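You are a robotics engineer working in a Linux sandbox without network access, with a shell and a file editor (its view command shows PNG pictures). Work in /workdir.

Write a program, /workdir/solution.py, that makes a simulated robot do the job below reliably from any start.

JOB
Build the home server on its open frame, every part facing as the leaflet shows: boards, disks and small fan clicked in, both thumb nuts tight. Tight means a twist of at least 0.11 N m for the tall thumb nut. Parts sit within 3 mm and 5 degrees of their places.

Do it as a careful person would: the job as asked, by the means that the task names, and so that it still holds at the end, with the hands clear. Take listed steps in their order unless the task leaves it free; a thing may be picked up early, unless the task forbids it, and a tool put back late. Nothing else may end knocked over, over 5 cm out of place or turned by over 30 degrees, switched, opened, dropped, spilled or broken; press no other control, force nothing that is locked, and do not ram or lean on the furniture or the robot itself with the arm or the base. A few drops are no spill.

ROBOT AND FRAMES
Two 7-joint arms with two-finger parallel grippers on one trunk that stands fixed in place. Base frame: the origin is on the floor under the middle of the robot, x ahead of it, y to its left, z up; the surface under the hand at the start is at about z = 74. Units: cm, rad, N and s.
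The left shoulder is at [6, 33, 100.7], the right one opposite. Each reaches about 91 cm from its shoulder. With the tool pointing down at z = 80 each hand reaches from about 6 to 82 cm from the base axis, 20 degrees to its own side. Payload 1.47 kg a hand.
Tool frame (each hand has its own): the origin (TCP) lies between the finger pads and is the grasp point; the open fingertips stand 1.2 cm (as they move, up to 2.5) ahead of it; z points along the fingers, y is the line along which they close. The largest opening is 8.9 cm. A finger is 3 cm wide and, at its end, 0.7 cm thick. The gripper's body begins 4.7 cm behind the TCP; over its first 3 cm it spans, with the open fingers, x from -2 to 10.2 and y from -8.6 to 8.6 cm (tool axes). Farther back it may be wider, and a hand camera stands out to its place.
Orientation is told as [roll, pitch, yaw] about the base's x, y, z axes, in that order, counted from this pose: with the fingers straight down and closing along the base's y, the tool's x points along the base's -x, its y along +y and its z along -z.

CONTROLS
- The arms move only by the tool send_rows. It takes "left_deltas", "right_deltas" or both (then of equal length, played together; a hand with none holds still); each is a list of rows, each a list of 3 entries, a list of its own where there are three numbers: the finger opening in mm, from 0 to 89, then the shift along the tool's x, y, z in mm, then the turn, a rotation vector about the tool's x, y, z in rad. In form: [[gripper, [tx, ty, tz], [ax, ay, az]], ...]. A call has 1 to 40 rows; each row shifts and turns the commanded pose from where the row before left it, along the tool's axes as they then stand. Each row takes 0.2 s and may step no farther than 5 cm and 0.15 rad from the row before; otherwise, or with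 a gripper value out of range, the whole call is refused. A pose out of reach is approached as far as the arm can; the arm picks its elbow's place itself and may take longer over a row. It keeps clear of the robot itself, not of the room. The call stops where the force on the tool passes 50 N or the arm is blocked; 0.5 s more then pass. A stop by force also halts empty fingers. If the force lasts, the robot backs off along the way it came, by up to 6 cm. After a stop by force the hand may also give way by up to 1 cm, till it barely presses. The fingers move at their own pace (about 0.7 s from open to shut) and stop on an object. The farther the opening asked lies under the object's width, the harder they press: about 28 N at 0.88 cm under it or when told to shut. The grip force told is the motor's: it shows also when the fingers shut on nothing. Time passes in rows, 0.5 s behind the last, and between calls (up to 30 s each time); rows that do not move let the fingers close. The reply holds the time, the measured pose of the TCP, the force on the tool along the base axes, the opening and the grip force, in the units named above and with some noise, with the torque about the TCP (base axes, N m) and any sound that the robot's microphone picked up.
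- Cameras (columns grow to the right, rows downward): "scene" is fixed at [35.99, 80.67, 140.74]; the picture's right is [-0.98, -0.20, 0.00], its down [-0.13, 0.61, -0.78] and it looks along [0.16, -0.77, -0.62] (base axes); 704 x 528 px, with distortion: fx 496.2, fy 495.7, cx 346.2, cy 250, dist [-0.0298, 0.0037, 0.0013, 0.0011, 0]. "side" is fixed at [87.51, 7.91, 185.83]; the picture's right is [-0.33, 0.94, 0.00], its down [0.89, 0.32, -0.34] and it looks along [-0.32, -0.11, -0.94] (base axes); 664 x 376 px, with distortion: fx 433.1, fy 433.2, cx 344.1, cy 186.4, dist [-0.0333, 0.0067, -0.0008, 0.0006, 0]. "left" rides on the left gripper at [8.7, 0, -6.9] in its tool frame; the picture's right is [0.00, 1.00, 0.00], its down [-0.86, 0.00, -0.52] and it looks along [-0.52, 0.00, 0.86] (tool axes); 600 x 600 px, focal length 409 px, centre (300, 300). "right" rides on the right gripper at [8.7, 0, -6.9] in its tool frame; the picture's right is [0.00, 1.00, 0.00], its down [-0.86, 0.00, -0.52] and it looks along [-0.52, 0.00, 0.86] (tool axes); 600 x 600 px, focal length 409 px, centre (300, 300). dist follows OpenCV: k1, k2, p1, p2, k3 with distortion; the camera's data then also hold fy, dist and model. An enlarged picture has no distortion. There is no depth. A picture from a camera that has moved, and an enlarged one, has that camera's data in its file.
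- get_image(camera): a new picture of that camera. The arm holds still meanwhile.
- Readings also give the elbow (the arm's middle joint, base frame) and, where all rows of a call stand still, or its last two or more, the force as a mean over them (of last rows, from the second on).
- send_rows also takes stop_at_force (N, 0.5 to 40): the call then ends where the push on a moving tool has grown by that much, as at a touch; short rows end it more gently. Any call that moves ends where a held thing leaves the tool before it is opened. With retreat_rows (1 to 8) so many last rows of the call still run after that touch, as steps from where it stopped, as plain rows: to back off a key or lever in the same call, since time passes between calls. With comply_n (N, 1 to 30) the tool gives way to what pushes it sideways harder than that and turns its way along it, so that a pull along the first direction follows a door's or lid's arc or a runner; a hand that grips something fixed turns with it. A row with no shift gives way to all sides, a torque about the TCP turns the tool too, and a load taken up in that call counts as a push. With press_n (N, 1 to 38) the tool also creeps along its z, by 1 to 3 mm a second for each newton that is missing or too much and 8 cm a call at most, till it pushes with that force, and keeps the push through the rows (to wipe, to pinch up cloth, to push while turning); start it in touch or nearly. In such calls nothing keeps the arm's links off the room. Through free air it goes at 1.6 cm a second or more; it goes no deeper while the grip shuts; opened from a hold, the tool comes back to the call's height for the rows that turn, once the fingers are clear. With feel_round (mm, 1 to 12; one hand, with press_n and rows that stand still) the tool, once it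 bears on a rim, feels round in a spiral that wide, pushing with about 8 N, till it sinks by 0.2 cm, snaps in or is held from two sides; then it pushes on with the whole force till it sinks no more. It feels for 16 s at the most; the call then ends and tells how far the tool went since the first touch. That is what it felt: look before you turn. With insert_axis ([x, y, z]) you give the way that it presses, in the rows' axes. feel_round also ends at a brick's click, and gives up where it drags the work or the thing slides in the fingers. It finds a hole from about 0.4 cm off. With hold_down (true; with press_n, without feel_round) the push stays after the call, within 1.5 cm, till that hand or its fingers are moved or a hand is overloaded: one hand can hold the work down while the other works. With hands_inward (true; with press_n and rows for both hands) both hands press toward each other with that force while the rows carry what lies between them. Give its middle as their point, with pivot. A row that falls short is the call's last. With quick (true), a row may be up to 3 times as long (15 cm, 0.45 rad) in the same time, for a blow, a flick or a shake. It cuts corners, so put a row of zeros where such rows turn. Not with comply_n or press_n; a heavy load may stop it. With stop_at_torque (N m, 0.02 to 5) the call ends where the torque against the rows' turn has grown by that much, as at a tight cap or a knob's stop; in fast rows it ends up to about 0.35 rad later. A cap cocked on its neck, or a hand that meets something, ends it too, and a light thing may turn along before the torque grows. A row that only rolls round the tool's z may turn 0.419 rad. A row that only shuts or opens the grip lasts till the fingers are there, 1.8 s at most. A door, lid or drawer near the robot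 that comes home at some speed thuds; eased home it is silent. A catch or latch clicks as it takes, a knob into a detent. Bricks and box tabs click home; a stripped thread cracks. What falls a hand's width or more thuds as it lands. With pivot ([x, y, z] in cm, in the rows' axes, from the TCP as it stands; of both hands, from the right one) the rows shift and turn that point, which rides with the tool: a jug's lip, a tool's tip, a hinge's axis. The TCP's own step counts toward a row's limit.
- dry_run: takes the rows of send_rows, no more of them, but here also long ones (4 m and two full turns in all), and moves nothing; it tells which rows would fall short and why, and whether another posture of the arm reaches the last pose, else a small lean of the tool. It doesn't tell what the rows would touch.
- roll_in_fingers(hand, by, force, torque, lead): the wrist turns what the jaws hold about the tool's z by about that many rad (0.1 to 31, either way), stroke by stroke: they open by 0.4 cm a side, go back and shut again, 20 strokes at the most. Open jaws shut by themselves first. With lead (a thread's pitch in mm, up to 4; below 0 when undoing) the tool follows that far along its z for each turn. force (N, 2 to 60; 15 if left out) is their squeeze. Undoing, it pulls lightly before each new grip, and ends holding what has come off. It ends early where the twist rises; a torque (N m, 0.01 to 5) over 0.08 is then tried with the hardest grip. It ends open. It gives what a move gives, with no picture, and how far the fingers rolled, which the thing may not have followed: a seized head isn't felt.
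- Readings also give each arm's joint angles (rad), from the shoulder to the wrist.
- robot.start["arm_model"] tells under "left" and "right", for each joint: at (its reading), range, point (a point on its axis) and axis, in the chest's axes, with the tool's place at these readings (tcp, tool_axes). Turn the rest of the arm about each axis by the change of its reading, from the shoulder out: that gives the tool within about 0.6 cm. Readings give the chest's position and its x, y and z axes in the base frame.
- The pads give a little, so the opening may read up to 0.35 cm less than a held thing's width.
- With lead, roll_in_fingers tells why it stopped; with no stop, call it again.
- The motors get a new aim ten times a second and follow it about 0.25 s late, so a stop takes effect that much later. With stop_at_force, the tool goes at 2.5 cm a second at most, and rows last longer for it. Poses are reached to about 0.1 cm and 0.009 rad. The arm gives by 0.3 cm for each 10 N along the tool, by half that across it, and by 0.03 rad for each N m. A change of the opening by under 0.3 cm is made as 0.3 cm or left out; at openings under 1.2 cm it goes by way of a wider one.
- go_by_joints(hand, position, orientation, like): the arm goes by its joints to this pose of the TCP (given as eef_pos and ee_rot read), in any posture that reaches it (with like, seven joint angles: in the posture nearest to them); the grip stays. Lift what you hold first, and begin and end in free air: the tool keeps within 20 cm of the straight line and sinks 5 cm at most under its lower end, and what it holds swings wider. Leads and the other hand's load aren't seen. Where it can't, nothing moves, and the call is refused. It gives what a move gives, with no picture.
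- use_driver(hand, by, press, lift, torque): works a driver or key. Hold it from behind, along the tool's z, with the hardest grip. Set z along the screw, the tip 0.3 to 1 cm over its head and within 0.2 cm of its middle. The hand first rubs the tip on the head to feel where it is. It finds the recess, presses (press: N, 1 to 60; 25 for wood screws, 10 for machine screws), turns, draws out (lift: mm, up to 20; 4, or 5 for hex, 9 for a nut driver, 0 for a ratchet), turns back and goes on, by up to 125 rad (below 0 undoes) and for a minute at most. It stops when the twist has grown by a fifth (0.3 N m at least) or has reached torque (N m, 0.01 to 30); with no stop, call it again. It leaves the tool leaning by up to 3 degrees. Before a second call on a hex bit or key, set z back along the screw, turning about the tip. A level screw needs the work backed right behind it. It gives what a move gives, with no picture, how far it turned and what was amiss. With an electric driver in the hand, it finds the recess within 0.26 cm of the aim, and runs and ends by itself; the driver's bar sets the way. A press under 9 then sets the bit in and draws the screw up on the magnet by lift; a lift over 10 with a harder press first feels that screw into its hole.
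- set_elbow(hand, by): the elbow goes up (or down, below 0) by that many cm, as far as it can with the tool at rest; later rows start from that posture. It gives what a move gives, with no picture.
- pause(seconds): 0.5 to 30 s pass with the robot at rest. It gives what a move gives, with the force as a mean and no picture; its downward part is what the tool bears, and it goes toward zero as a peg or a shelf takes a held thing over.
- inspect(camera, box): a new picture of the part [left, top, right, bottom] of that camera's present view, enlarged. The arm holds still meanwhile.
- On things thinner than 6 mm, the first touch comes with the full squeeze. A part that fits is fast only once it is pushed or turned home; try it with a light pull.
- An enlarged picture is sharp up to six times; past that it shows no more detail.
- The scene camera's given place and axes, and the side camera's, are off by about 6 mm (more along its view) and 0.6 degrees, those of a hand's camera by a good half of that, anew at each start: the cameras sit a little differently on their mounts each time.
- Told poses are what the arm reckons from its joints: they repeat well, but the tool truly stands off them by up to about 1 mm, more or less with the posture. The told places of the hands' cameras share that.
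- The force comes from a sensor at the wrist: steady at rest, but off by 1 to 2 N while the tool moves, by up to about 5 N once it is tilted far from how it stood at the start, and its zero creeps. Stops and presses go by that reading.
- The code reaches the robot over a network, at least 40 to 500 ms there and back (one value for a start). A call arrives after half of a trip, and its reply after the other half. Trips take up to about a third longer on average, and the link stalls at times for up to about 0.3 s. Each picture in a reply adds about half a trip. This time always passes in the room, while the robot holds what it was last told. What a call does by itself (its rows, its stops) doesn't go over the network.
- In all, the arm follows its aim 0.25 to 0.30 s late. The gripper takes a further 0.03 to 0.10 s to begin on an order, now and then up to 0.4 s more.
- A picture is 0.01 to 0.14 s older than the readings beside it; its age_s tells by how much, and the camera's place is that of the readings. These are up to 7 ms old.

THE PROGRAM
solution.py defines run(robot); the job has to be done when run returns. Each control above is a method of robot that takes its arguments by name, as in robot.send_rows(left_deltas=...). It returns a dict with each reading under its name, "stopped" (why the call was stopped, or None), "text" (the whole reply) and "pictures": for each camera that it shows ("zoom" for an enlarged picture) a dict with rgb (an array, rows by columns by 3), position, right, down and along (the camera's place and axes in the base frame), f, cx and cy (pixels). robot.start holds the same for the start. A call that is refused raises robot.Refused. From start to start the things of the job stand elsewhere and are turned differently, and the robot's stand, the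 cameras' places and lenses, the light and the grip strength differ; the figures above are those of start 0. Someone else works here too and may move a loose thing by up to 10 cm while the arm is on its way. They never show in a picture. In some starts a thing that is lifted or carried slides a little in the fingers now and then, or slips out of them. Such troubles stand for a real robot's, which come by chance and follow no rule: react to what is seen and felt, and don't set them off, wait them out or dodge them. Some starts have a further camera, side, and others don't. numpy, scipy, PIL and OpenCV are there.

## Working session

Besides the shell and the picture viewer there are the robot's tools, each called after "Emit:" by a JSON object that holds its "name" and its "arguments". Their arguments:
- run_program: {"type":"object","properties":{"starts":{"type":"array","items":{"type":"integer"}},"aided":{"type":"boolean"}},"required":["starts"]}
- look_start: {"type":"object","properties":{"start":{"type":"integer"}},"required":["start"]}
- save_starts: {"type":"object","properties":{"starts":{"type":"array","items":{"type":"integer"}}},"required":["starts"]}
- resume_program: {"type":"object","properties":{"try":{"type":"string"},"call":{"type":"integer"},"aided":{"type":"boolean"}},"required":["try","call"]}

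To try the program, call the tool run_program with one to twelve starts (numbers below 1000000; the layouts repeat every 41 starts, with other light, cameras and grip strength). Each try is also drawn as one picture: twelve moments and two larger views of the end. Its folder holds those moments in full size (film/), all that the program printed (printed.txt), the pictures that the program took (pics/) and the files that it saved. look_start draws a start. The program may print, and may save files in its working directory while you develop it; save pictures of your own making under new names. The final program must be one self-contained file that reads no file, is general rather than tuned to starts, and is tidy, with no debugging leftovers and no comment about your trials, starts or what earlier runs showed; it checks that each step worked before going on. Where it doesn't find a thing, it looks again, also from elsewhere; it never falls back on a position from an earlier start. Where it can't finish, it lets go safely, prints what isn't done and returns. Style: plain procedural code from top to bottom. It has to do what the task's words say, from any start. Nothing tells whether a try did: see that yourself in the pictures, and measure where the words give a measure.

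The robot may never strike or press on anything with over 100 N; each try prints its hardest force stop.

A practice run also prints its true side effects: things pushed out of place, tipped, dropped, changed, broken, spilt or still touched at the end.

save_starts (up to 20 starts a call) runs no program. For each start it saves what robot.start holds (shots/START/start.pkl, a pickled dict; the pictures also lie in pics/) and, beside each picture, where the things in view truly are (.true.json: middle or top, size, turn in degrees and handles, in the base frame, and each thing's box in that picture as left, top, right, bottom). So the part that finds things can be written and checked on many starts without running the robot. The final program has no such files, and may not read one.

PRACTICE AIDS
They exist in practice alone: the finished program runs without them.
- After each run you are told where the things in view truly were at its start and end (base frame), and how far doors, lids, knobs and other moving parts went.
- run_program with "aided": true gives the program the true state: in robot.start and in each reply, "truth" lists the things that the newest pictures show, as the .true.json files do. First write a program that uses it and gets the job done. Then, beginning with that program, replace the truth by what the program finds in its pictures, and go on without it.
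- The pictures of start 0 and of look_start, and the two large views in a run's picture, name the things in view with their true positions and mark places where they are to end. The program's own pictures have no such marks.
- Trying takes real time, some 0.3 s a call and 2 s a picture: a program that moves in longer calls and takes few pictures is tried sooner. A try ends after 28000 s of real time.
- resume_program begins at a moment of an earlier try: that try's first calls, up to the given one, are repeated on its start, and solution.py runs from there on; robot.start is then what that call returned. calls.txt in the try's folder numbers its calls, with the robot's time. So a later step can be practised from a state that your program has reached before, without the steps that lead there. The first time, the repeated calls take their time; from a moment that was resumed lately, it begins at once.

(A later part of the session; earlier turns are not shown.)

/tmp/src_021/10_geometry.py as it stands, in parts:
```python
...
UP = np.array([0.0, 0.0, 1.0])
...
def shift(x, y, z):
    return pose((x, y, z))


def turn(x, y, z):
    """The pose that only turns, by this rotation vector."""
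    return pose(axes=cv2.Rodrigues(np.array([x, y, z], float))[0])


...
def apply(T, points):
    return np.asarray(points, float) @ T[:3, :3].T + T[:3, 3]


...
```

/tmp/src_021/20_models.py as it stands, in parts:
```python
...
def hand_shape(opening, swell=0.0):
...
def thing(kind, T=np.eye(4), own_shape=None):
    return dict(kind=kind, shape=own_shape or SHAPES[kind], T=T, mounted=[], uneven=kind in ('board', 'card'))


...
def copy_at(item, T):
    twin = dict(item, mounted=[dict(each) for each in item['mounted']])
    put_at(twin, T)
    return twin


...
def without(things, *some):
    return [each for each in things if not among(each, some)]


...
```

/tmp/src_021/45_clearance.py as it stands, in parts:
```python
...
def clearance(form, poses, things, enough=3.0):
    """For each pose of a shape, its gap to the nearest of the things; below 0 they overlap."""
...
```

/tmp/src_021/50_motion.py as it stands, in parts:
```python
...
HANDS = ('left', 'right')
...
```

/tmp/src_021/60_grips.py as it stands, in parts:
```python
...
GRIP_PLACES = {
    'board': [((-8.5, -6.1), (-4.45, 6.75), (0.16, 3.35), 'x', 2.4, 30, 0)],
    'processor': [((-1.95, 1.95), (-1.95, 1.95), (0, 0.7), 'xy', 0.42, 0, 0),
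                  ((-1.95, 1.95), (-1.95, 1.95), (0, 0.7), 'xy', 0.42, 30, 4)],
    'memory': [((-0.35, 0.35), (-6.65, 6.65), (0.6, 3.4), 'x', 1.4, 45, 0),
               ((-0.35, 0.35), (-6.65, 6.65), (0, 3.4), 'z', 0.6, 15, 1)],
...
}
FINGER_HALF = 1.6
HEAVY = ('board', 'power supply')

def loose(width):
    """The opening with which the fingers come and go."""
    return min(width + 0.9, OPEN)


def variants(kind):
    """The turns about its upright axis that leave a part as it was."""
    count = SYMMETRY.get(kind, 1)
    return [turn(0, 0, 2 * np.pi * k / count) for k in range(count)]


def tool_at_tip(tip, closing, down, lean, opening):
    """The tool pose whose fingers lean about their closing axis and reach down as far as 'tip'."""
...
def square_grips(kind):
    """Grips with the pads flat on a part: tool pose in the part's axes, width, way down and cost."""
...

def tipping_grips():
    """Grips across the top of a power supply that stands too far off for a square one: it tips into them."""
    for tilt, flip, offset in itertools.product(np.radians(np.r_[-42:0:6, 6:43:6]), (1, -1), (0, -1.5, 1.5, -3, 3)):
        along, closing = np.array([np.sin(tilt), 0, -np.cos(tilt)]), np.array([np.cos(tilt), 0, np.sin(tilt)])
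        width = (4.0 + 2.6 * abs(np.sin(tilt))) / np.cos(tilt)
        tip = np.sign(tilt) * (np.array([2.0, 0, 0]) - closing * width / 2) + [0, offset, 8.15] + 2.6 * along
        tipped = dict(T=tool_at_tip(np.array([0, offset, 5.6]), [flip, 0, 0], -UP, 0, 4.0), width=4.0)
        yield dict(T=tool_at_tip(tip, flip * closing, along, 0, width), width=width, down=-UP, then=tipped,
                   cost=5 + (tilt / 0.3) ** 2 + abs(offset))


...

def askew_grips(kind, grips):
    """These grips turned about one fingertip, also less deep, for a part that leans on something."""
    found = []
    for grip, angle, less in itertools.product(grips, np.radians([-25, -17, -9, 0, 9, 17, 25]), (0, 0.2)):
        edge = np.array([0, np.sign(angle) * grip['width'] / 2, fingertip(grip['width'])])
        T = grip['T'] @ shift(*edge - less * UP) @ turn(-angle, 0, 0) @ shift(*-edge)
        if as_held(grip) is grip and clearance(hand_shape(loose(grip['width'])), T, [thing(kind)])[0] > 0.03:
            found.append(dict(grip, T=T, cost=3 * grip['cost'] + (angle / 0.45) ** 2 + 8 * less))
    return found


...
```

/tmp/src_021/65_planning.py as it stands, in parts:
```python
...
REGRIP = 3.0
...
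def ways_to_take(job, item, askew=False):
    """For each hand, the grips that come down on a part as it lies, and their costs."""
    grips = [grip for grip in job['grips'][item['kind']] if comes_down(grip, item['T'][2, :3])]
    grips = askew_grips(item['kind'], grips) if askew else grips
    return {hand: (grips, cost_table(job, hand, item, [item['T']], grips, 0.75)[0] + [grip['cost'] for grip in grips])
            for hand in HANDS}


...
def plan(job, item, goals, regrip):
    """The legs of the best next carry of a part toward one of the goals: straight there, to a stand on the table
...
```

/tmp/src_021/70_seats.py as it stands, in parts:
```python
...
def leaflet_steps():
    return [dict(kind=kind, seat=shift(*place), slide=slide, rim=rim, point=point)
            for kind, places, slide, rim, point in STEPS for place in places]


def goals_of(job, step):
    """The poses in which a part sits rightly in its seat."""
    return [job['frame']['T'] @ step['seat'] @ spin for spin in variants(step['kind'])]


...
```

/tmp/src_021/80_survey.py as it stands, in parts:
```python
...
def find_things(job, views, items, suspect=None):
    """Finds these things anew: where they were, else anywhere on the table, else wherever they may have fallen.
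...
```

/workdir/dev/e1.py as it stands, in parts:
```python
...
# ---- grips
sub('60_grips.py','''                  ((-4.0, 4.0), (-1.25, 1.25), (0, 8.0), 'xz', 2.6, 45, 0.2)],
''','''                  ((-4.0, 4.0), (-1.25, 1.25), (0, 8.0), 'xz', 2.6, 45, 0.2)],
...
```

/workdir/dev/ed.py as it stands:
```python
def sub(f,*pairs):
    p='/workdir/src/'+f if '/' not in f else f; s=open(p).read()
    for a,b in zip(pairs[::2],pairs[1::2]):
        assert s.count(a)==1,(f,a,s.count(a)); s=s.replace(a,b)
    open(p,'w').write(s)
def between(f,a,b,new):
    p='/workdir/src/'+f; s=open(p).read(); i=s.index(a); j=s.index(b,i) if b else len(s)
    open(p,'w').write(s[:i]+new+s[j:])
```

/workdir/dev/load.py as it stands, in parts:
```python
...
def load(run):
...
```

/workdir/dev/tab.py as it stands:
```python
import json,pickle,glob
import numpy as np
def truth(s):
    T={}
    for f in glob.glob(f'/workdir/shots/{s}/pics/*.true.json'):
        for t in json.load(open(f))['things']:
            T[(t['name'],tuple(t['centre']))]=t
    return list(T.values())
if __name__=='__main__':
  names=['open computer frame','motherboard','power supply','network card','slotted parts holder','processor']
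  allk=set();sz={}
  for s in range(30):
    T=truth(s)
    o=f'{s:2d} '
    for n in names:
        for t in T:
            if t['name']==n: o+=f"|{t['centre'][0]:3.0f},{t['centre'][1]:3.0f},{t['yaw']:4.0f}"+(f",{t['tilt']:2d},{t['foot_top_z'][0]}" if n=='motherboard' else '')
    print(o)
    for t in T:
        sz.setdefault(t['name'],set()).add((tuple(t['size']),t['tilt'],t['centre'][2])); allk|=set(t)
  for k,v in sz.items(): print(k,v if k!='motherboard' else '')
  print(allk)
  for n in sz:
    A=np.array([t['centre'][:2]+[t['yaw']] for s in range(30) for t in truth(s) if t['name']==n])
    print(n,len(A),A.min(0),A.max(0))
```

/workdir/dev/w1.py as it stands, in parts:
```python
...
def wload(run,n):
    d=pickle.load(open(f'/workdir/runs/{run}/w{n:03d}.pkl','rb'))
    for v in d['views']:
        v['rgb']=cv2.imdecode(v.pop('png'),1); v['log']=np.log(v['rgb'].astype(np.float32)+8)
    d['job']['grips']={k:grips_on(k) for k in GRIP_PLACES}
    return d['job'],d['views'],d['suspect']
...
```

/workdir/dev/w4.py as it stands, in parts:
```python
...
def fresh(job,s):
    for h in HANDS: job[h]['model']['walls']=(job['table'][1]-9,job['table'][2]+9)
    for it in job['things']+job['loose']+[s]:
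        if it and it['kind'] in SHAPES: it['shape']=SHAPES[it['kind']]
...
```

View /workdir/view/q1.png

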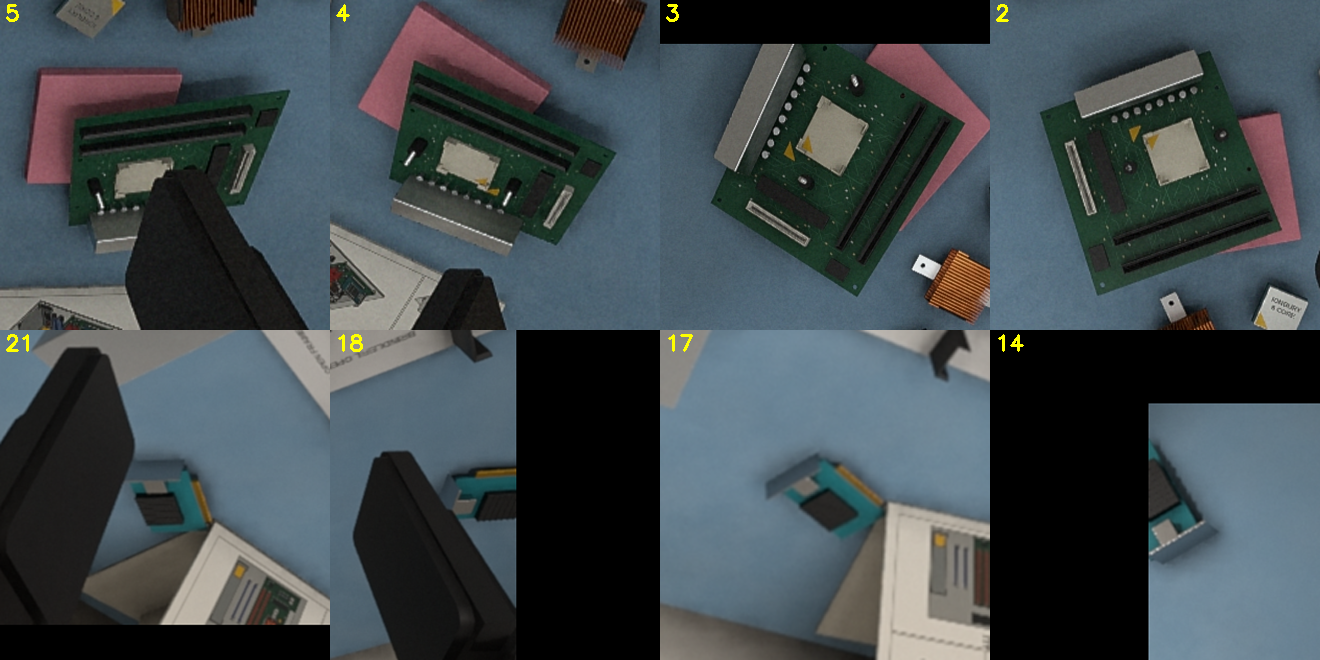

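```bash
cd /workdir/dev; cat > /tmp/a.py <<'E'
import sys; sys.path.insert(0,'/workdir/dev')
from tab import truth
import os
for s in sorted(map(int,os.listdir('/workdir/shots'))):
    T=truth(s)
    b=[t for t in T if t['name']=='motherboard']
    p=[t for t in T if 'pad' in t['name'] or 'foam' in t['name'] or 'mat' in t['name']]
    print(s,[(t['centre'],t['yaw'],t['tilt'],t.get('size')) for t in b],[(t['name'],t['centre'],t.get('size')) for t in p])
E
python3 /tmp/a.py | cut -c1-250
```

```text
0 [([62.9, 25.5, 77.0], -92.0, 9, [17.0, 17.0, 3.4])] []
1 [([65.9, 39.7, 77.1], -80.0, 0, [17.0, 17.0, 3.4])] []
2 [([61.7, 42.5, 75.7], 100.0, 0, [17.0, 17.0, 3.4])] []
3 [([55.7, 52.1, 76.9], -18.0, 7, [17.0, 17.0, 3.4])] [('pink foam pad', [55.2, 44.3, 74.7], [12.0, 12.0, 1.4])]
4 [([71.6, 55.2, 76.5], 24.0, 5, [17.0, 17.0, 3.4])] []
5 [([55.8, 42.7, 77.1], 133.0, 0, [17.0, 17.0, 3.4])] []
6 [([61.1, 54.0, 76.7], 125.0, 5, [17.0, 17.0, 3.4])] []
7 [([57.9, 33.2, 77.1], 97.0, 0, [17.0, 17.0, 3.4])] []
8 [([59.1, 51.6, 77.1], 120.0, 0, [17.0, 17.0, 3.4])] [('pink foam pad', [54.9, 44.9, 74.7], [12.0, 12.0, 1.4])]
9 [([60.4, 43.0, 77.1], 89.0, 0, [17.0, 17.0, 3.4])] []
10 [([73.1, 48.3, 75.7], 87.0, 0, [17.0, 17.0, 3.4])] [('pink foam pad', [65.8, 33.7, 74.7], [12.0, 12.0, 1.4])]
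11 [([38.8, 63.9, 75.7], 67.0, 0, [17.0, 17.0, 3.4])] []
12 [([63.9, 43.3, 77.1], -8.0, 0, [17.0, 17.0, 3.4])] []
13 [([74.2, 30.3, 77.1], 85.0, 0, [17.0, 17.0, 3.4])] []
14 [([71.6, 51.9, 76.7], 121.0, 5, [17.0, 17.0, 3.4])] []
15 [([51.8, 59.5, 76.6], -1.0, 6, [17.0, 17.0, 3.4])] []
16 [([67.1, 32.6, 77.1], 55.0, 0, [17.0, 17.0, 3.4])] []
17 [([61.5, 42.1, 76.5], 112.0, 4, [17.0, 17.0, 3.4])] []
18 [([72.8, 42.8, 77.5], -98.0, 11, [17.0, 17.0, 3.4])] []
19 [([65.4, 51.4, 76.8], -21.0, 7, [17.0, 17.0, 3.4])] []
20 [([57.8, 46.0, 76.4], -110.0, 5, [17.0, 17.0, 3.4])] []
21 [([55.0, 48.4, 76.5], 97.0, 4, [17.0, 17.0, 3.4])] []
22 [([53.0, 66.4, 76.5], -50.0, 6, [17.0, 17.0, 3.4])] []
23 [([68.3, 37.9, 77.1], -80.0, 8, [17.0, 17.0, 3.4])] []
24 [([53.5, 25.0, 77.1], -90.0, 0, [17.0, 17.0, 3.4])] [('black foam pad', [34.3, 11.7, 74.5], [2.8, 2.8, 1.0])]
25 [([55.2, 39.4, 77.1], 84.0, 0, [17.0, 17.0, 3.4])] []
26 [([67.8, 47.2, 77.1], 75.0, 0, [17.0, 17.0, 3.4])] []
27 [([58.5, 35.0, 77.1], -90.0, 0, [17.0, 17.0, 3.4])] []
28 [([65.3, 43.6, 77.4], -179.0, 11, [17.0, 17.0, 3.4])] []
29 [([68.0, 49.6, 76.7], -178.0, 7, [17.0, 17.0, 3.4])] [('black foam pad', [40.9, 18.9, 74.5], [2.8, 2.8, 1.0])]
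```

```bash
cd /workdir/dev; cat > /tmp/e.py <<'E'
import sys; sys.path.insert(0,'/workdir/dev')
from ed import *
between('60_grips.py','def tipping_grips():','def askew_grips','''def tipping_grips(kind):
    """Grips across the top of a part that stands too far off for a square one: it tips into them."""
    for x, top, half, depth, held_depth, tilts in TIPPING.get(kind, []):
        for tilt, side, flip, offset in itertools.product(np.radians(tilts), (1, -1), (1, -1), (0, -1.5, 1.5, -3, 3)):
            along, closing = apply(turn(0, -side * tilt, 0), [-UP, [side, 0, 0]])
            width = (2 * half + depth * np.sin(tilt)) / np.cos(tilt)
            tip = [x + side * half, offset, top] - closing * width / 2 + depth * along
            tipped = tool_at_tip(np.array([x, offset, top - held_depth]), [side * flip, 0, 0], -UP, 0, 2 * half)
            yield dict(T=tool_at_tip(tip, flip * closing, along, 0, width), width=width, down=-UP,
                       then=dict(T=tipped, width=2 * half), cost=5 + (tilt / 0.3) ** 2 + abs(offset))


def grips_on(kind):
    """All ways to hold a part in which the open hand is clear of it."""
    found, itself = [*square_grips(kind), *tipping_grips(kind)], [thing(kind, np.eye(4))]
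    for width in {grip['width'] for grip in found}:
        same = [grip for grip in found if grip['width'] == width]
        for opening in (width + 0.25, loose(width)):
            for grip, gap in zip(same, clearance(hand_shape(opening), [grip['T'] for grip in same], itself)):
                grip['cost'] += 0 if gap > 0.03 else np.inf
    found = [grip for grip in found if np.isfinite(grip['cost'])]
    if kind == 'nut':
        return [dict(grip, T=spin @ grip['T'], down=apply(spin, grip['down']))
                for grip in found for spin in variants(kind)[:6]]
    return found


''')
sub('60_grips.py','''FINGER_HALF = 1.6
''','''# For the parts that may tip into a grip: x and z of the top that is gripped, half its width, how deep the farther
# finger reaches, how deep both reach once it has tipped, and the tilts (degrees).
TIPPING = {'power supply': [(0, 8.15, 2.0, 2.6, 2.55, range(6, 43, 6))],
           'board': [(-7.3, 3.35, 1.2, 1.4, 1.7, (8, 14)), (-7.3, 3.35, 1.2, 0.8, 1.4, (20, 25, 30))]}
FINGER_HALF = 1.6
''')
E
cat > /tmp/old.py <<'E'
import sys; sys.path.insert(0,'/workdir/dev')
from lib import *
pickle.dump(grips_on('power supply'),open('/tmp/psu_old.pkl','wb'))
E
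python3 /tmp/old.py; python3 /tmp/e.py
cat > q3.py <<'E'
from w5 import *
import lib; lib.note=lambda *a:None
import os
old=pickle.load(open('/tmp/psu_old.pkl','rb')); new=grips_on('power supply'); print(len(old),len(new))
o=[g for g in old if 'then' in g]; n=[g for g in new if 'then' in g]
print(len(o),len(n),max(min(np.abs(a['T']-b['T']).max()+np.abs(a['then']['T']-b['then']['T']).max()+abs(a['cost']-b['cost']) for b in n) for a in o))
print(sorted({(round(g['width'],2),round(g['T'][0,2],2)) for g in grips_on('board') if 'then' in g}))
if not os.path.exists('/tmp/j32.pkl'):
    job,views,s=wload('022_start32',66); fresh(job,None); job['now']={h+'_gripper_width':8.9 for h in HANDS}
    find_things(job,views,job['loose']); pickle.dump(job,open('/tmp/j32.pkl','wb'))
job=pickle.load(open('/tmp/j32.pkl','rb')); job['grips']={k:grips_on(k) for k in GRIP_PLACES}
b=job['loose'][0]
for d in (-2,-1,0,1,2,3,4,6):
    bb=copy_at(b,shift(-d,0,0)@b['T']); j2=dict(job,things=without(job['things'],b))
    g,c=ways_to_take(j2,bb)['left']; k=c.argmin(); print(d,c.min(),np.isfinite(c).sum(),g[k]['T'][:3,2],g[k]['T'][:3,3])
lib.note=print
plan(job,b,goals_of(job,leaflet_steps()[0]),REGRIP)
E
time python3 q3.py
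```

```text
1912 1912
140 140 8.881784197001252e-16
[(np.float64(2.62), np.float64(-0.14)), (np.float64(2.62), np.float64(0.14)), (np.float64(2.82), np.float64(-0.24)), (np.float64(2.82), np.float64(0.24)), (np.float64(2.85), np.float64(-0.34)), (np.float64(2.85), np.float64(0.34)), (np.float64(3.02), np.float64(0.42)), (np.float64(3.23), np.float64(0.5))]
-2 9.038362588339572 4 [-0.342  0.    -0.94 ] [-6.59  -1.5    4.438]
-1 6.84233854832944 10 [-0.342  0.    -0.94 ] [-6.59   0.     4.438]
0 6.507844543877579 10 [-0.342  0.    -0.94 ] [-6.59   0.     4.438]
1 6.386350003071061 16 [-0.342  0.    -0.94 ] [-6.59   0.     4.438]
2 6.12797297205398 20 [-0.242  0.    -0.97 ] [-6.87   0.     4.053]
3 5.80090674371976 20 [-0.242  0.    -0.97 ] [-6.87   0.     4.053]
4 5.681381158892151 20 [-0.242  0.    -0.97 ] [-6.87   0.     4.053]
6 5.4310593603132284 30 [-0.139  0.    -0.99 ] [-7.052  0.     4.242]
plan board 6.5 ('left', array([-0.342,  0.   , -0.94 ]), array([-6.59 ,  0.   ,  4.438]), 2.8, array([64.757,  5.671, 75.6  ]), array([-0.,  0.,  1.]))
real	0m44.155s
user	0m45.168s
sys	0m1.124s
```

```bash
cd /workdir; grep -vE "found|CHECKPOINT|  two|in hand|side |server |facing|see " runs/022_start40/log.txt | cut -c1-210 | sed -n 1,150p
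```

```text
53 106 mount right [ 0.24 -0.18  0.53] [ 6.35  4.24 -2.92] [70.53 -0.41 75.7 ] yaw -89.4 tilt 0.0
66 130 mount left [ 0.31  0.03 -0.16] [-1.3  -1.42 -0.5 ] [70.57 -0.39 75.7 ] yaw -89.4 tilt 0.0
66 130 MISSED small fan 0.0 [0.   0.   0.71] yaw 0.0 tilt 0.0 False
66 130 plan board 0.3 ('left', array([ 0.,  0., -1.]), array([-7.3 , -0.05,  4.26]), 2.4, array([68.31,  4.58, 75.6 ]), array([-0., -0.,  1.]))
73 170 grip board 2.4000000000000004 2.4
83 187 touch (-0.01 -0.01 0.15 | -0.1 -0.1 0.1) [ 0.1  0.4 -1.5] 0
84 188 pushed (0.05 0.05 0.15 | -0.3 -0.5 -0.2) [-3.8  2.4  7. ] 0
94 206 tip (0.02 -0.02 0.13 | 0.1 -0.4 -0.4) [-0.2  0.7  0.6] [ 0.   -0.26 -0.97]
95 208 pressed [-0.1   0.08  0.  ] [ 0.8 -0.1  5.8] 0
96 210 pressed [-0.1   0.08 -0.02] [ 0.   0.9 10.4] 0
97 211 pressed [-0.06  0.05 -0.04] [-1.3  0.9 14.9] 0
98 213 pressed [-0.09  0.03 -0.1 ] [-1.5  0.5 18.9] 0
99 214 pressed [-0.14  0.05 -0.15] [-1.5  0.9 23.5] 1
101 219 plan processor 1.8 ('left', array([ 0.,  0., -1.]), array([0.  , 0.  , 2.68]), 3.9, array([70.5 ,  5.41, 76.22]), array([-0., -0.,  1.]))
108 231 grip processor 3.9 4.0
119 247 touch (-0.00 -0.01 -0.11 | -0.1 -0.1 0.2) [0.5 0.5 0. ] 0
120 248 pushed (0.01 0.02 -0.11 | 0.1 -0.0 0.2) [-0.7  1.4  9.2] 0
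123 253 SEATED processor 1.0 111 (-0.01 0.01 -0.13 | -0.0 0.8 0.3)
123 253 plan memory 0.2 ('right', array([-0.  , -0.26, -0.97]), array([0.  , 0.12, 4.8 ]), 0.7, array([69.56, -0.1 , 75.86]), array([0., 0., 1.]))
133 273 grip memory 0.7 0.7
146 293 touch (0.01 -0.04 0.22 | -0.0 0.2 0.0) [-0.1  0.7  0.6] 0
147 294 pushed (0.04 -0.04 0.21 | 0.1 -0.3 0.1) [-3.  -1.1  8.6] 0
155 308 tip (0.01 0.14 0.16 | 0.2 0.3 0.1) [-0.2  0.5  1. ] [ 0.26  0.   -0.97]
156 309 pressed [-0.07 -0.14 -0.01] [0.  0.3 5.7] 0
157 311 pressed [-0.08 -0.12 -0.02] [-0.1 -0.1  9.7] 0
158 312 pressed [-0.04 -0.01 -0.04] [ 0.2  0.3 13.1] 0
159 314 pressed [-0.08 -0.03 -0.05] [ 0.5  0.8 17.3] 0
160 316 pressed [-0.08  0.   -0.06] [ 0.5  1.  20.9] 0
161 317 pressed [-0.06  0.06 -0.1 ] [ 1.3  1.8 24.6] 0
162 319 pressed [-0.07  0.08 -0.11] [ 1.1  2.  28.2] 0
164 323 TROUBLE memory the memory did not click
215 406    level 0.58 askew 0.67 [0.43 0.43 0.67 0.67]
215 406 plan memory 0.3 ('left', array([ 0.  , -0.26, -0.97]), array([0.  , 0.12, 4.8 ]), 0.7, array([69.51, -0.11, 75.86]), array([0., 0., 1.]))
223 453 grip memory 0.7 0.7
234 468 touch (-0.03 -0.04 0.21 | 0.1 -0.1 -0.0) [ 0.1  0.5 -0.2] 0
235 469 pushed (-0.06 -0.07 0.19 | -0.4 -0.1 -0.1) [-2.7  2.7  8.8] 0
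241 480 tip (0.13 -0.01 0.14 | -0.1 0.2 0.2) [0.  0.9 0.8] [ 0.26  0.   -0.97]
242 482 pressed [-0.13  0.06 -0.03] [0.9 0.1 5.6] 0
243 484 pressed [-0.08  0.02 -0.04] [0.1 0.3 9.2] 0
244 485 pressed [-0.07  0.03 -0.02] [ 0.8 -0.2 14. ] 0
245 487 pressed [-0.1   0.01 -0.03] [ 1.5 -0.3 17.9] 0
246 488 pressed [-0.11 -0.03 -0.04] [ 0.8 -0.3 21.4] 0
247 490 pressed [-0.08 -0.12 -0.07] [-1.1 -1.2 26.3] 0
248 492 pressed [-0.1  -0.09 -0.08] [-0.2 -1.3 29.7] 0
250 496 TROUBLE memory the memory did not click
301 582    round 0.65 [69.51 -0.29 77.62] yaw -89.2 tilt 7.2
301 582    round 0.65 [69.51 -0.29 77.62] yaw -89.3 tilt 7.0
301 582    level 0.52 askew 0.65 [0.41 0.41 0.65 0.65]
301 582 plan memory 0.2 ('right', array([-0.  , -0.26, -0.97]), array([0.  , 0.12, 4.8 ]), 0.7, array([69.52, -0.11, 75.86]), array([0., 0., 1.]))
306 627 grip memory 0.7 0.7
317 642 touch (0.02 -0.03 0.30 | -0.1 0.1 -0.2) [0.2 0.8 0.8] 0
318 644 pushed (0.01 -0.04 0.29 | -0.2 -0.0 -0.2) [-2.7 -1.   8.8] 0
326 657 tip (0.03 -0.02 0.18 | 0.1 -0.4 -0.1) [0.2 0.8 0.9] [ 0.26  0.   -0.97]
327 659 pressed [-0.04 -0.02  0.  ] [0.3 0.9 4.3] 0
328 661 pressed [-0.06 -0.04 -0.03] [0.6 0.9 8.8] 0
329 662 pressed [-0.03 -0.04 -0.04] [ 0.4  0.8 12.7] 0
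330 664 pressed [-0.09 -0.03 -0.04] [ 1.   0.5 17.4] 0
331 665 pressed [-0.05 -0.06 -0.05] [ 0.5  0.6 21.3] 0
332 667 pressed [-0.06  0.06 -0.06] [ 1.9  1.5 25.3] 0
333 669 pressed [-0.07 -0.07 -0.17] [ 0.7  0.1 29.2] 1
335 673 plan memory 2.0 ('right', array([ 0., -0., -1.]), array([0.  , 1.2 , 4.95]), 0.7, array([69.52, -2.54, 75.86]), array([0., 0., 1.]))
341 686 grip memory 0.7 0.7
354 704 touch (-0.04 -0.02 0.17 | -0.1 0.4 0.0) [-0.5  0.5  0.6] 0
355 706 pushed (0.01 -0.03 0.17 | -0.3 0.3 -0.1) [-3.4 -0.7  8.9] 0
363 719 tip (0.07 0.03 0.15 | -0.4 0.2 -0.2) [-0.1  0.5  0.7] [ 0.26  0.   -0.97]
364 720 pressed [-0.11 -0.05  0.01] [0.2 1.  5.2] 0
365 722 pressed [-0.06 -0.01  0.  ] [0.  0.5 9.1] 0
366 724 pressed [-0.07 -0.03 -0.01] [-0.1  0.7 13.8] 0
367 725 pressed [-0.09 -0.09 -0.01] [ 0.4  0.7 18. ] 0
368 727 pressed [-0.09 -0.07 -0.02] [-0.2  0.4 22.2] 0
369 728 pressed [-0.09 -0.01 -0.04] [-1.  -0.4 27.3] 0
370 730 pressed [-0.1  -0.06 -0.05] [ 0.1 -0.2 31. ] 0
371 732 pressed [-0.17  0.   -0.12] [-2.7 -0.1 34.7] 1
373 736 plan cooler 0.3 ('left', array([ 0., -0., -1.]), array([0.  , 1.2 , 3.82]), 5.6, array([70.41,  5.39, 76.76]), array([0., 0., 1.]))
382 755 grip cooler 5.56 5.6
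392 768   SLID (-0.05 0.04 -0.06 | -0.3 -2.0 -0.5)
394 776 touch (-0.04 -0.03 0.29 | 0.3 0.0 0.1) [ 0.2 -0.3 -1.6] 0
395 777 pushed (-0.05 -0.07 0.20 | 0.4 0.2 -0.1) [-2.2  0.9  7.3] 0
398 782 SEATED cooler 0.89 211 (0.09 0.01 0.15 | -0.1 -1.2 -0.8)
398 782 plan nut 5.2 ('right', array([ 0.  , -0.87, -0.5 ]), array([0.  , 2.34, 3.82]), 1.6, array([53.8, -6. , 74. ]), array([0., 0., 1.]))
407 802 grip nut 1.64 1.66
417 818 down nut (0.00 -0.03 0.07 | 0.1 0.0 0.3) [0.4 1.2 0.7]
419 822 plan nut 0.1 ('left', array([ 0.,  0., -1.]), array([0. , 0. , 5.5]), 1.6, array([66.2 ,  5.38, 77.54]), array([-0., -0.,  1.]))
429 843 grip nut 1.64 1.63
440 861 touch (0.03 0.06 0.42 | 0.2 -0.0 -0.3) [ 0.6  0.2 -0.2] 0
441 923 rolled 20.246 None
442 998 rolled 17.506 the twist at the wrist rose to the torque asked for
444 1001 SEATED nut 1.0 48 (0.00 0.00 -0.03 | -0.0 0.2 0.0)
444 1001 PULL right [-3.99  1.6   0.  ] [3.8  8.99 4.56] [ 0.    0.5  -0.87] 1.0999999999999996
454 1022 grip frame 1.0999999999999996 1.09
455 1028 pulled [15.7 -6.1  0.2]
497 1098 plan nut 2.3 ('left', array([ 0.  , -0.71, -0.71]), array([0.  , 2.28, 4.14]), 1.6, array([53.8, 27.6, 74. ]), array([0., 0., 1.]))
505 1136 grip nut 1.64 1.66
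513 1153 down nut (0.00 0.01 0.01 | 0.0 -0.1 -0.1) [ 0.7  0.8 -0.1]
515 1157 plan nut 0.0 ('left', array([ 0.,  0., -1.]), array([0. , 0. , 5.5]), 1.6, array([53.8, 27.6, 74. ]), array([0., 0., 1.]))
525 1182 grip nut 1.64 1.63
531 1192 down nut (0.02 -0.06 0.02 | -0.0 0.3 -0.1) [ 1.2  0.5 -0.1]
533 1196 plan nut 0.0 ('left', array([ 0.,  0., -1.]), array([0. , 0. , 5.5]), 1.6, array([53.8, 27.6, 74. ]), array([0., 0., 1.]))
539 1215 grip nut 1.64 1.63
545 1225 down nut (0.01 -0.01 -0.03 | 0.3 0.1 -0.0) [ 0.6  0.9 -0.1]
547 1229 plan nut 0.0 ('left', array([ 0.,  0., -1.]), array([0. , 0. , 5.5]), 1.6, array([53.8, 27.6, 74. ]), array([0., 0., 1.]))
554 1250 grip nut 1.64 1.63
560 1260 down nut (0.03 0.01 0.00 | -0.1 -0.1 0.1) [0.9 0.4 0.4]
562 1264 plan nut 0.0 ('left', array([ 0.,  0., -1.]), array([0. , 0. , 5.5]), 1.6, array([53.8, 27.6, 74. ]), array([0., 0., 1.]))
567 1282 grip nut 1.64 1.63
573 1292 down nut (0.08 0.03 -0.02 | 0.1 -0.1 0.1) [1.1 0.9 0.2]
575 1296 plan nut 0.0 ('left', array([ 0.,  0., -1.]), array([0. , 0. , 5.5]), 1.6, array([53.8, 27.6, 74. ]), array([0., 0., 1.]))
580 1314 grip nut 1.64 1.63
586 1324 down nut (0.06 -0.07 0.00 | -0.2 -0.2 -0.0) [0.9 0.6 0.4]
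588 1328 TROUBLE nut the nut cannot be brought to its place
640 1415    level 0.67 askew 0.67 [0.51 0.51 0.67 0.67 0.67 0.67 0.51 0.51]
640 1415 PULL right [-2.27  0.93  0.  ] [4.4  9.3  4.47] [-0.71  0.   -0.71] 3.2
649 1461 grip frame 3.2 3.17
650 1465 pulled [12.5 -5.2  1. ]
692 1537 plan nut 1.1 ('left', array([ 0.,  0., -1.]), array([0. , 0. , 5.5]), 1.6, array([70.81,  5.83, 77.54]), array([-0.,  0.,  1.]))
700 1566 grip nut 1.64 1.63
713 1587 touch (0.02 -0.04 0.42 | -0.4 -0.3 -0.2) [1.6 0.6 0.9] 0
714 1649 rolled 20.595 None
715 1724 rolled 17.052 the twist at the wrist rose to the torque asked for
717 1726 SEATED nut 1.0 45 (0.01 0.01 0.00 | 0.1 -0.3 -0.0)
717 1726 plan small fan 0.7 ('left', array([ 0.  ,  0.26, -0.97]), array([ 0.  , -1.27,  3.1 ]), 5.0, array([66.54,  6.04, 79.97]), array([-0., -0.,  1.]))
725 1743 grip small fan 5.0 4.99
738 1763 touch (0.00 0.04 0.24 | -0.1 -0.4 0.2) [1.6 1.  0.8] 0
739 1764 pushed (-0.01 0.09 0.21 | 0.3 -0.5 0.2) [-0.6  2.2  9. ] 0
745 1776 tip (-0.04 -0.06 0.16 | 0.1 -0.0 -0.1) [1.5 0.4 0.9] [ 0.26 -0.01 -0.97]
746 1777 pressed [-0.04  0.03 -0.01] [2.1 0.6 4.5] 0
747 1779 pressed [-0.03  0.03 -0.01] [ 0.9  0.8 10.1] 0
748 1780 pressed [-0.09  0.05 -0.02] [ 2.7  0.6 13.9] 0
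749 1782 pressed [-0.11  0.05 -0.03] [ 1.6  0.7 19.3] 0
750 1784 pressed [-0.09  0.04 -0.04] [ 1.4  1.2 23.6] 0
751 1786 pressed [-0.07  0.04 -0.04] [ 0.3  1.3 27.9] 0
752 1787 pressed [-0.11  0.08 -0.16] [ 0.1  1.8 32.4] 1
754 1792 plan card 10.0 ('right', array([ 0.26, -0.97, -0.  ]), array([-0.04,  2.08,  2.8 ]), 5.6, array([ 68.63, -53.29,  74.9 ]), array([0., 1., 0.]))
764 1815 grip card 5.6 5.6
772 1832 down card (0.01 -0.01 -0.01 | 0.3 -0.1 0.1) [-1.4  0.6  1.7]
774 1835 plan card 10.1 ('right', array([-0.5 , -0.87, -0.  ]), array([0.15, 2.25, 2.8 ]), 5.6, array([ 47.35, -13.66,  78.6 ]), array([1., 0., 0.]))
783 1853 grip card 5.6 5.57
784 1853   SLID (-0.17 -0.02 0.32 | 0.0 -1.7 -0.6)
793 1872 down card (0.02 -0.10 -0.12 | 0.1 0.1 0.4) [-0.9  0.7  1.3]
795 1876 plan card 2.2 ('right', array([-0.71, -0.  , -0.71]), array([3.29, 0.  , 4.53]), 1.2, array([57.76,  7.15, 75.9 ]), array([-0., -0.,  1.]))
805 1893 grip card 1.24 1.22
819 1916 touch (0.00 -0.06 0.02 | 0.4 0.1 -0.1) [-0.5  0.7  1.6] 0
820 1918 pushed (-0.01 -0.07 0.01 | 0.4 0.3 -0.1) [-1.9 -0.4  8.7] 0
830 1934 tip (0.02 0.01 0.13 | -0.1 0.2 -0.1) [-0.9  0.5  1.7] [ 0.01  0.26 -0.97]
831 1936 pressed [-0.05 -0.02 -0.05] [0.  1.1 5.8] 0
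832 1937 pressed [-0.07 -0.03 -0.07] [ 0.   0.9 10.2] 0
833 1939 pressed [-0.05 -0.04 -0.08] [-1.3  0.9 16. ] 0
834 1941 pressed [-0.05 -0.05 -0.09] [-0.7  1.2 19.9] 0
835 1942 pressed [-0.04 -0.03 -0.1 ] [-1.   0.1 25.6] 0
836 1944 pressed [-0.05 -0.05 -0.1 ] [-0.8  1.1 29.4] 0
```

```bash
cd /workdir; grep -E "^(161|162|163|164|248|249|250|453|454|455|456|649|650|651) " runs/022_start40/calls.log | cut -c1-420; grep -E "found frame" runs/022_start40/log.txt | cut -c1-120; grep -h "PULL" runs/*/log.txt | wc -l; grep -l "PULL" runs/*/log.txt
```

```text
161 317.2 send_rows right {'right_deltas': 4} [70.38, 0.08, 82.08] [1.3, 1.8, 24.6] [-0.08, 0.15, -0.05] 0.0 None | right joints allow a turn about the tool's z of: [6.109, -0.698]
162 318.8 send_rows right {'right_deltas': 4} [70.37, 0.1, 82.07] [1.1, 2.0, 28.2] [-0.07, 0.19, -0.06] 0.0 None | right joints allow a turn about the tool's z of: [6.109, -0.698]
163 320.4 send_rows right {'right_deltas': 4} [70.34, 0.14, 82.06] [-1.0, 0.5, 2.2] [-0.1, 0.02, -0.06] 0.0 stopped in row 4 (right hand): the force on the tool passed its limit at 50 N (the readings are from after the stop); the commanded pose is now the measured one | right joints allow a turn about the tool's z of: [6.109, -0.698] / stops so far: 1, the hardest at 50 N / stopped in row 4 (right hand): the force on
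164 322.9 send_rows right {'right_deltas': 8} [69.18, -0.12, 88.78] [-0.2, 0.6, 0.2] [-0.09, -0.05, -0.04] 0.0 None | right joints allow a turn about the tool's z of: [6.109, -0.698] / stops so far: 1, the hardest at 50 N
248 491.8 send_rows left {'left_deltas': 4} [70.5, -0.18, 82.08] [-0.2, -1.3, 29.7] [-0.1, 0.3, 0.01] 0.0 None | left joints allow a turn about the tool's z of: [4.014, -2.793] / stops so far: 1, the hardest at 50 N
249 493.9 send_rows left {'left_deltas': 4} [70.48, -0.23, 82.04] [-0.9, 0.5, 2.5] [-0.03, 0.07, -0.02] 0.0 stopped in row 4 (left hand): the arm was blocked; the commanded pose is now the measured one | left joints allow a turn about the tool's z of: [4.014, -2.793] / stops so far: 2, the hardest at 50 N / stopped in row 4 (left hand): the arm was blocked; the commanded pose is now the measured one
250 496.3 send_rows left {'left_deltas': 8} [69.3, -0.04, 88.71] [0.5, 0.4, -0.1] [-0.06, 0.09, -0.02] 0.0 None | left joints allow a turn about the tool's z of: [4.014, -2.793] / stops so far: 2, the hardest at 50 N
453 1021.1 send_rows right {'right_deltas': 1, 'stop_at_force': 8} [79.54, -4.18, 78.42] [0.3, 0.7, 0.3] [-0.09, 0.01, -0.11] 2.05 None | right joints allow a turn about the tool's z of: [2.967, -4.014] / stops so far: 2, the hardest at 50 N
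454 1022.4 send_rows right {'right_deltas': 1} [79.55, -4.1, 78.48] [0.1, 1.8, 0.4] [0.02, 0.01, -0.13] 1.09 None | right joints allow a turn about the tool's z of: [2.967, -4.014] / stops so far: 2, the hardest at 50 N
455 1027.6 send_rows right {'right_deltas': 22, 'stop_at_force': 25} [76.44, -3.95, 78.51] [15.7, -6.1, 0.2] [-0.12, -0.06, -0.38] 1.09 None | right joints allow a turn about the tool's z of: [2.967, -4.189] / stops so far: 2, the hardest at 50 N
456 1029.3 send_rows right {'right_deltas': 1} [76.43, -3.97, 78.5] [0.5, 0.7, 0.2] [-0.08, 0.03, -0.11] 2.08 None | right joints allow a turn about the tool's z of: [2.967, -4.014] / stops so far: 2, the hardest at 50 N
649 1461.3 send_rows right {'right_deltas': 1} [76.89, -4.42, 78.35] [-0.3, 1.6, 1.0] [-0.19, -0.3, -0.3] 3.17 None | right joints allow a turn about the tool's z of: [4.712, -1.396] / stops so far: 2, the hardest at 50 N
650 1464.8 send_rows right {'right_deltas': 13, 'stop_at_force': 25} [75.37, -4.46, 78.37] [12.5, -5.2, 1.0] [-0.46, -0.01, -0.18] 3.17 None | right joints allow a turn about the tool's z of: [4.887, -1.396] / stops so far: 2, the hardest at 50 N
651 1466.4 send_rows right {'right_deltas': 1} [75.38, -4.48, 78.39] [-0.1, 0.7, 0.9] [-0.16, -0.05, -0.06] 4.16 None | right joints allow a turn about the tool's z of: [4.887, -1.396] / stops so far: 2, the hardest at 50 N
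41 75 found frame 0.55 [70.61 -0.71 75.7 ] yaw -89.4 tilt 0.0 False
215 406 found frame 0.75 [70.52 -0.4  75.7 ] yaw -89.3 tilt 0.0 False
301 582 found frame 0.76 [70.52 -0.4  75.7 ] yaw -89.4 tilt 0.0 False
497 1098 found frame 0.73 [67.67  0.13 75.7 ] yaw -90.9 tilt 0.2 False
640 1415 found frame 0.76 [67.68  0.11 75.7 ] yaw -91.0 tilt 0.2 False
692 1537 found frame 0.76 [66.25  0.24 75.7 ] yaw -92.6 tilt 0.2 False
10
runs/014_start2/log.txt
runs/017_start10/log.txt
runs/017_start13/log.txt
runs/017_start16/log.txt
runs/018_start2/log.txt
runs/020_start43/log.txt
runs/022_start40/log.txt
```

```bash
cd /workdir; cat > /tmp/a.py <<'E'
import glob,re,numpy as np
rows=[]
for f in sorted(glob.glob('/workdir/runs/0[12]*/log.txt')):
    run=f.split('/')[-2]
    if int(run[:3])<16: continue
    try: calls={int(l.split()[0]):l for l in open(f.replace('log.txt','calls.log'))}
    except: continue
    L=open(f).read().split('\n'); kind=None
    for i,l in enumerate(L):
        w=l.split()
        if len(w)>3 and w[2]=='plan': kind=w[3]
        if len(w)>3 and w[2]=='tip':
            j=i+1
            while j<len(L) and ' pressed ' in L[j]: j+=1
            if j==i+1: continue
            last=L[j-1]; n=int(last.split()[0]); c=calls.get(n,'')
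            F=[float(x) for x in re.findall(r'\[([^\]]*)\]',last)[1].split()]
            p=[float(x) for x in re.findall(r'\[([^\]]*)\]',c)[0].split(',')]
            sh=33 if ' left ' in c[:40] else -33
            lean=re.findall(r'\[([^\]]*)\]',l)[1]
            rows.append((round(np.hypot(p[0]-6,p[1]-sh),1),j-i-1,F[2],last.split()[-1],kind,run,lean))
rows.sort(key=lambda r:-r[1])
for r in rows[:28]: print(r)
print(len(rows), np.percentile([r[0] for r in rows],[10,50,90,97,100]))
E
python3 /tmp/a.py
```

```text
(np.float64(65.9), 10, 42.0, '1', 'memory', '018_start14', '-0.  0. -1.')
(np.float64(67.1), 10, 42.2, '1', 'memory', '020_start67', ' 0.  0. -1.')
(np.float64(68.7), 9, 38.6, '1', 'memory', '017_start10', '-0. -0. -1.')
(np.float64(68.1), 9, 38.4, '1', 'memory', '017_start16', '-0.  0. -1.')
(np.float64(65.6), 9, 39.3, '1', 'memory', '017_start20', ' 0. -0. -1.')
(np.float64(65.1), 9, 41.6, '1', 'memory', '020_start50', ' 0.  0. -1.')
(np.float64(71.0), 8, 35.3, '0', 'disk', '017_start10', ' 0.25  0.02 -0.97')
(np.float64(69.7), 8, 36.1, '0', 'disk', '017_start10', ' 0.25  0.02 -0.97')
(np.float64(69.6), 8, 35.4, '0', 'disk', '017_start10', ' 0.25  0.02 -0.97')
(np.float64(69.6), 8, 36.2, '0', 'disk', '017_start10', ' 0.25  0.02 -0.97')
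(np.float64(69.6), 8, 35.0, '0', 'disk', '017_start10', ' 0.25  0.02 -0.97')
(np.float64(69.6), 8, 35.5, '0', 'disk', '017_start10', ' 0.25  0.02 -0.97')
(np.float64(66.7), 8, 38.2, '1', 'memory', '017_start16', '-0.  0. -1.')
(np.float64(67.6), 8, 36.0, '1', 'memory', '017_start23', '-0.  0. -1.')
(np.float64(57.3), 8, 38.3, '1', 'memory', '017_start8', ' 0.  0. -1.')
(np.float64(60.8), 8, 38.9, '1', 'memory', '018_start0', '-0.  0. -1.')
(np.float64(66.5), 8, 36.2, '1', 'memory', '018_start1', '-0. -0. -1.')
(np.float64(65.0), 8, 37.3, '1', 'memory', '018_start1', '-0. -0. -1.')
(np.float64(64.7), 8, 37.7, '1', 'memory', '018_start11', '-0.  0. -1.')
(np.float64(65.8), 8, 37.5, '1', 'memory', '018_start2', '-0.  0. -1.')
(np.float64(66.9), 8, 37.4, '1', 'memory', '018_start22', ' 0.  0. -1.')
(np.float64(68.1), 8, 36.1, '1', 'memory', '018_start6', '-0. -0. -1.')
(np.float64(66.5), 8, 37.0, '1', 'memory', '018_start6', ' 0. -0. -1.')
(np.float64(68.5), 8, 37.0, '1', 'memory', '019_start22', ' 0.  0. -1.')
(np.float64(64.9), 8, 38.4, '1', 'memory', '020_start43', ' 0.  0. -1.')
(np.float64(64.4), 8, 37.7, '1', 'memory', '020_start61', ' 0.  0. -1.')
(np.float64(71.2), 8, 34.7, '1', 'memory', '022_start40', ' 0.26  0.   -0.97')
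(np.float64(67.6), 7, 33.1, '1', 'memory', '017_start10', '-0. -0. -1.')
313 [49.7   60.    68.68  72.328 80.8  ]
```

```bash
cd /workdir; cat >> /tmp/a.py <<'E'
print()
for r in sorted(rows,key=lambda r:-r[0])[:26]: print(r)
for k in sorted({r[4] for r in rows}): print(k,np.sort([r[2] for r in rows if r[4]==k and r[3]!='0']).round().astype(int)[-12:])
E
python3 /tmp/a.py | tail -34; grep -n -E "disk" runs/017_start10/log.txt | grep -vE "found|see|in hand" | cut -c1-200 | head -20
```

```text
(np.float64(67.6), 7, 33.1, '1', 'memory', '017_start10', '-0. -0. -1.')
313 [49.7   60.    68.68  72.328 80.8  ]

(np.float64(80.8), 4, 16.7, '1', 'disk', '020_start49', '-0.07  0.7  -0.71')
(np.float64(79.1), 4, 17.2, '1', 'disk', '020_start49', '-0.08  0.7  -0.71')
(np.float64(79.0), 4, 14.7, '1', 'disk', '017_start8', '-0.08  0.7  -0.71')
(np.float64(78.5), 7, 28.0, '0', 'card', '019_start22', ' 0.03  0.5  -0.87')
(np.float64(74.1), 7, 28.4, '1', 'card', '020_start55', ' 0.07  0.5  -0.87')
(np.float64(73.6), 4, 16.8, '1', 'disk', '019_start4', ' 0.26 -0.03 -0.97')
(np.float64(73.0), 5, 20.4, '1', 'memory', '017_start13', ' 0.26  0.02 -0.97')
(np.float64(73.0), 3, 12.1, '1', 'disk', '019_start28', ' 0.26  0.04 -0.97')
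(np.float64(72.5), 7, 29.7, '0', 'memory', '022_start40', ' 0.26  0.   -0.97')
(np.float64(72.4), 7, 28.2, '0', 'memory', '022_start40', ' 0.26  0.   -0.97')
(np.float64(72.2), 7, 29.2, '1', 'memory', '022_start40', ' 0.26  0.   -0.97')
(np.float64(72.0), 6, 25.1, '1', 'memory', '017_start13', ' 0.26  0.02 -0.97')
(np.float64(71.9), 3, 12.7, '1', 'disk', '019_start4', ' 0.26 -0.03 -0.97')
(np.float64(71.7), 7, 31.9, '1', 'card', '019_start28', '-0.07  0.49 -0.87')
(np.float64(71.2), 8, 34.7, '1', 'memory', '022_start40', ' 0.26  0.   -0.97')
(np.float64(71.2), 7, 30.3, '1', 'card', '017_start10', '-0.03  0.26 -0.97')
(np.float64(71.0), 8, 35.3, '0', 'disk', '017_start10', ' 0.25  0.02 -0.97')
(np.float64(71.0), 2, 9.0, '1', 'disk', '017_start20', ' 0.26  0.02 -0.97')
(np.float64(70.7), 3, 12.6, '1', 'disk', '017_start10', ' 0.25  0.02 -0.97')
(np.float64(69.7), 8, 36.1, '0', 'disk', '017_start10', ' 0.25  0.02 -0.97')
(np.float64(69.6), 8, 35.4, '0', 'disk', '017_start10', ' 0.25  0.02 -0.97')
(np.float64(69.6), 8, 36.2, '0', 'disk', '017_start10', ' 0.25  0.02 -0.97')
(np.float64(69.6), 8, 35.0, '0', 'disk', '017_start10', ' 0.25  0.02 -0.97')
(np.float64(69.6), 8, 35.5, '0', 'disk', '017_start10', ' 0.25  0.02 -0.97')
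(np.float64(69.6), 7, 31.4, '1', 'card', '017_start20', '-0.02  0.26 -0.97')
(np.float64(69.6), 7, 30.7, '1', 'card', '020_start61', '-0.02  0.26 -0.97')
board [28 29 29 29 30 31 31 32 32 32 32 33]
card [33 33 33 33 33 33 34 35 35 35 35 36]
disk [16 16 16 17 17 17 17 17 17 17 17 20]
memory [38 38 38 38 38 39 39 39 41 42 42 42]
small [28 28 29 30 30 30 31 31 31 32 32 32]
261:433 1028 plan disk 0.2 ('right', array([-0.  ,  0.26, -0.97]), array([ 0.  , -0.12,  7.6 ]), 0.7, array([67.04,  1.15, 74.81]), array([ 0., -0.,  1.]))
263:439 1038 grip disk 0.7 0.69
281:464 1078 plan disk 0.7 ('right', array([ 0.,  0., -1.]), array([ 0.  , -1.2 ,  7.27]), 0.7, array([67.17, -1.61, 74.81]), array([ 0., -0.,  1.]))
283:470 1090 grip disk 0.7 0.69
286:474 1096 TROUBLE disk the disk slipped out of the fingers
293:510 1153 plan disk 4.9 ('right', array([-1.,  0.,  0.]), array([ 1.7, -2.4,  3.5]), 7.0, array([ 51.02, -12.39,  88.7 ]), array([0.7 , 0.27, 0.66])) ('left', array([-0.  , -0.26, -0.97]), array([0
295:518 1195 grip disk 7.0 7.0
298:520 1197 TROUBLE disk the disk slipped out of the fingers
305:560 1266 plan disk 4.9 ('right', array([-1.,  0.,  0.]), array([1.7, 2.4, 3.5]), 7.0, array([ 49.28, -12.39,  88.52]), array([ 0.7 , -0.07,  0.71])) ('left', array([ 0.  ,  0.26, -0.97]), array([ 
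307:566 1299 grip disk 7.0 7.0
314:581 1322 grip disk 0.7 0.73
336:611 1372 TROUBLE disk the disk did not click
343:643 1421 plan disk 1.3 ('right', array([ 0.,  0., -1.]), array([ 0.  , -1.2 ,  8.02]), 0.7, array([67.25, -1.63, 74.81]), array([ 0., -0.,  1.]))
345:650 1454 grip disk 0.7 0.73
383:693 1518 TROUBLE disk the disk did not click
390:723 1573 plan disk 1.4 ('right', array([ 0.,  0., -1.]), array([ 0.  , -1.2 ,  8.02]), 0.7, array([67.25, -1.64, 74.81]), array([ 0., -0.,  1.]))
392:730 1601 grip disk 0.7 0.69
417:760 1646 TROUBLE disk the disk did not click
424:785 1689 plan disk 1.4 ('right', array([ 0.,  0., -1.]), array([ 0.  , -1.2 ,  8.02]), 0.7, array([67.26, -1.65, 74.81]), array([ 0., -0.,  1.]))
426:792 1715 grip disk 0.7 0.69
```

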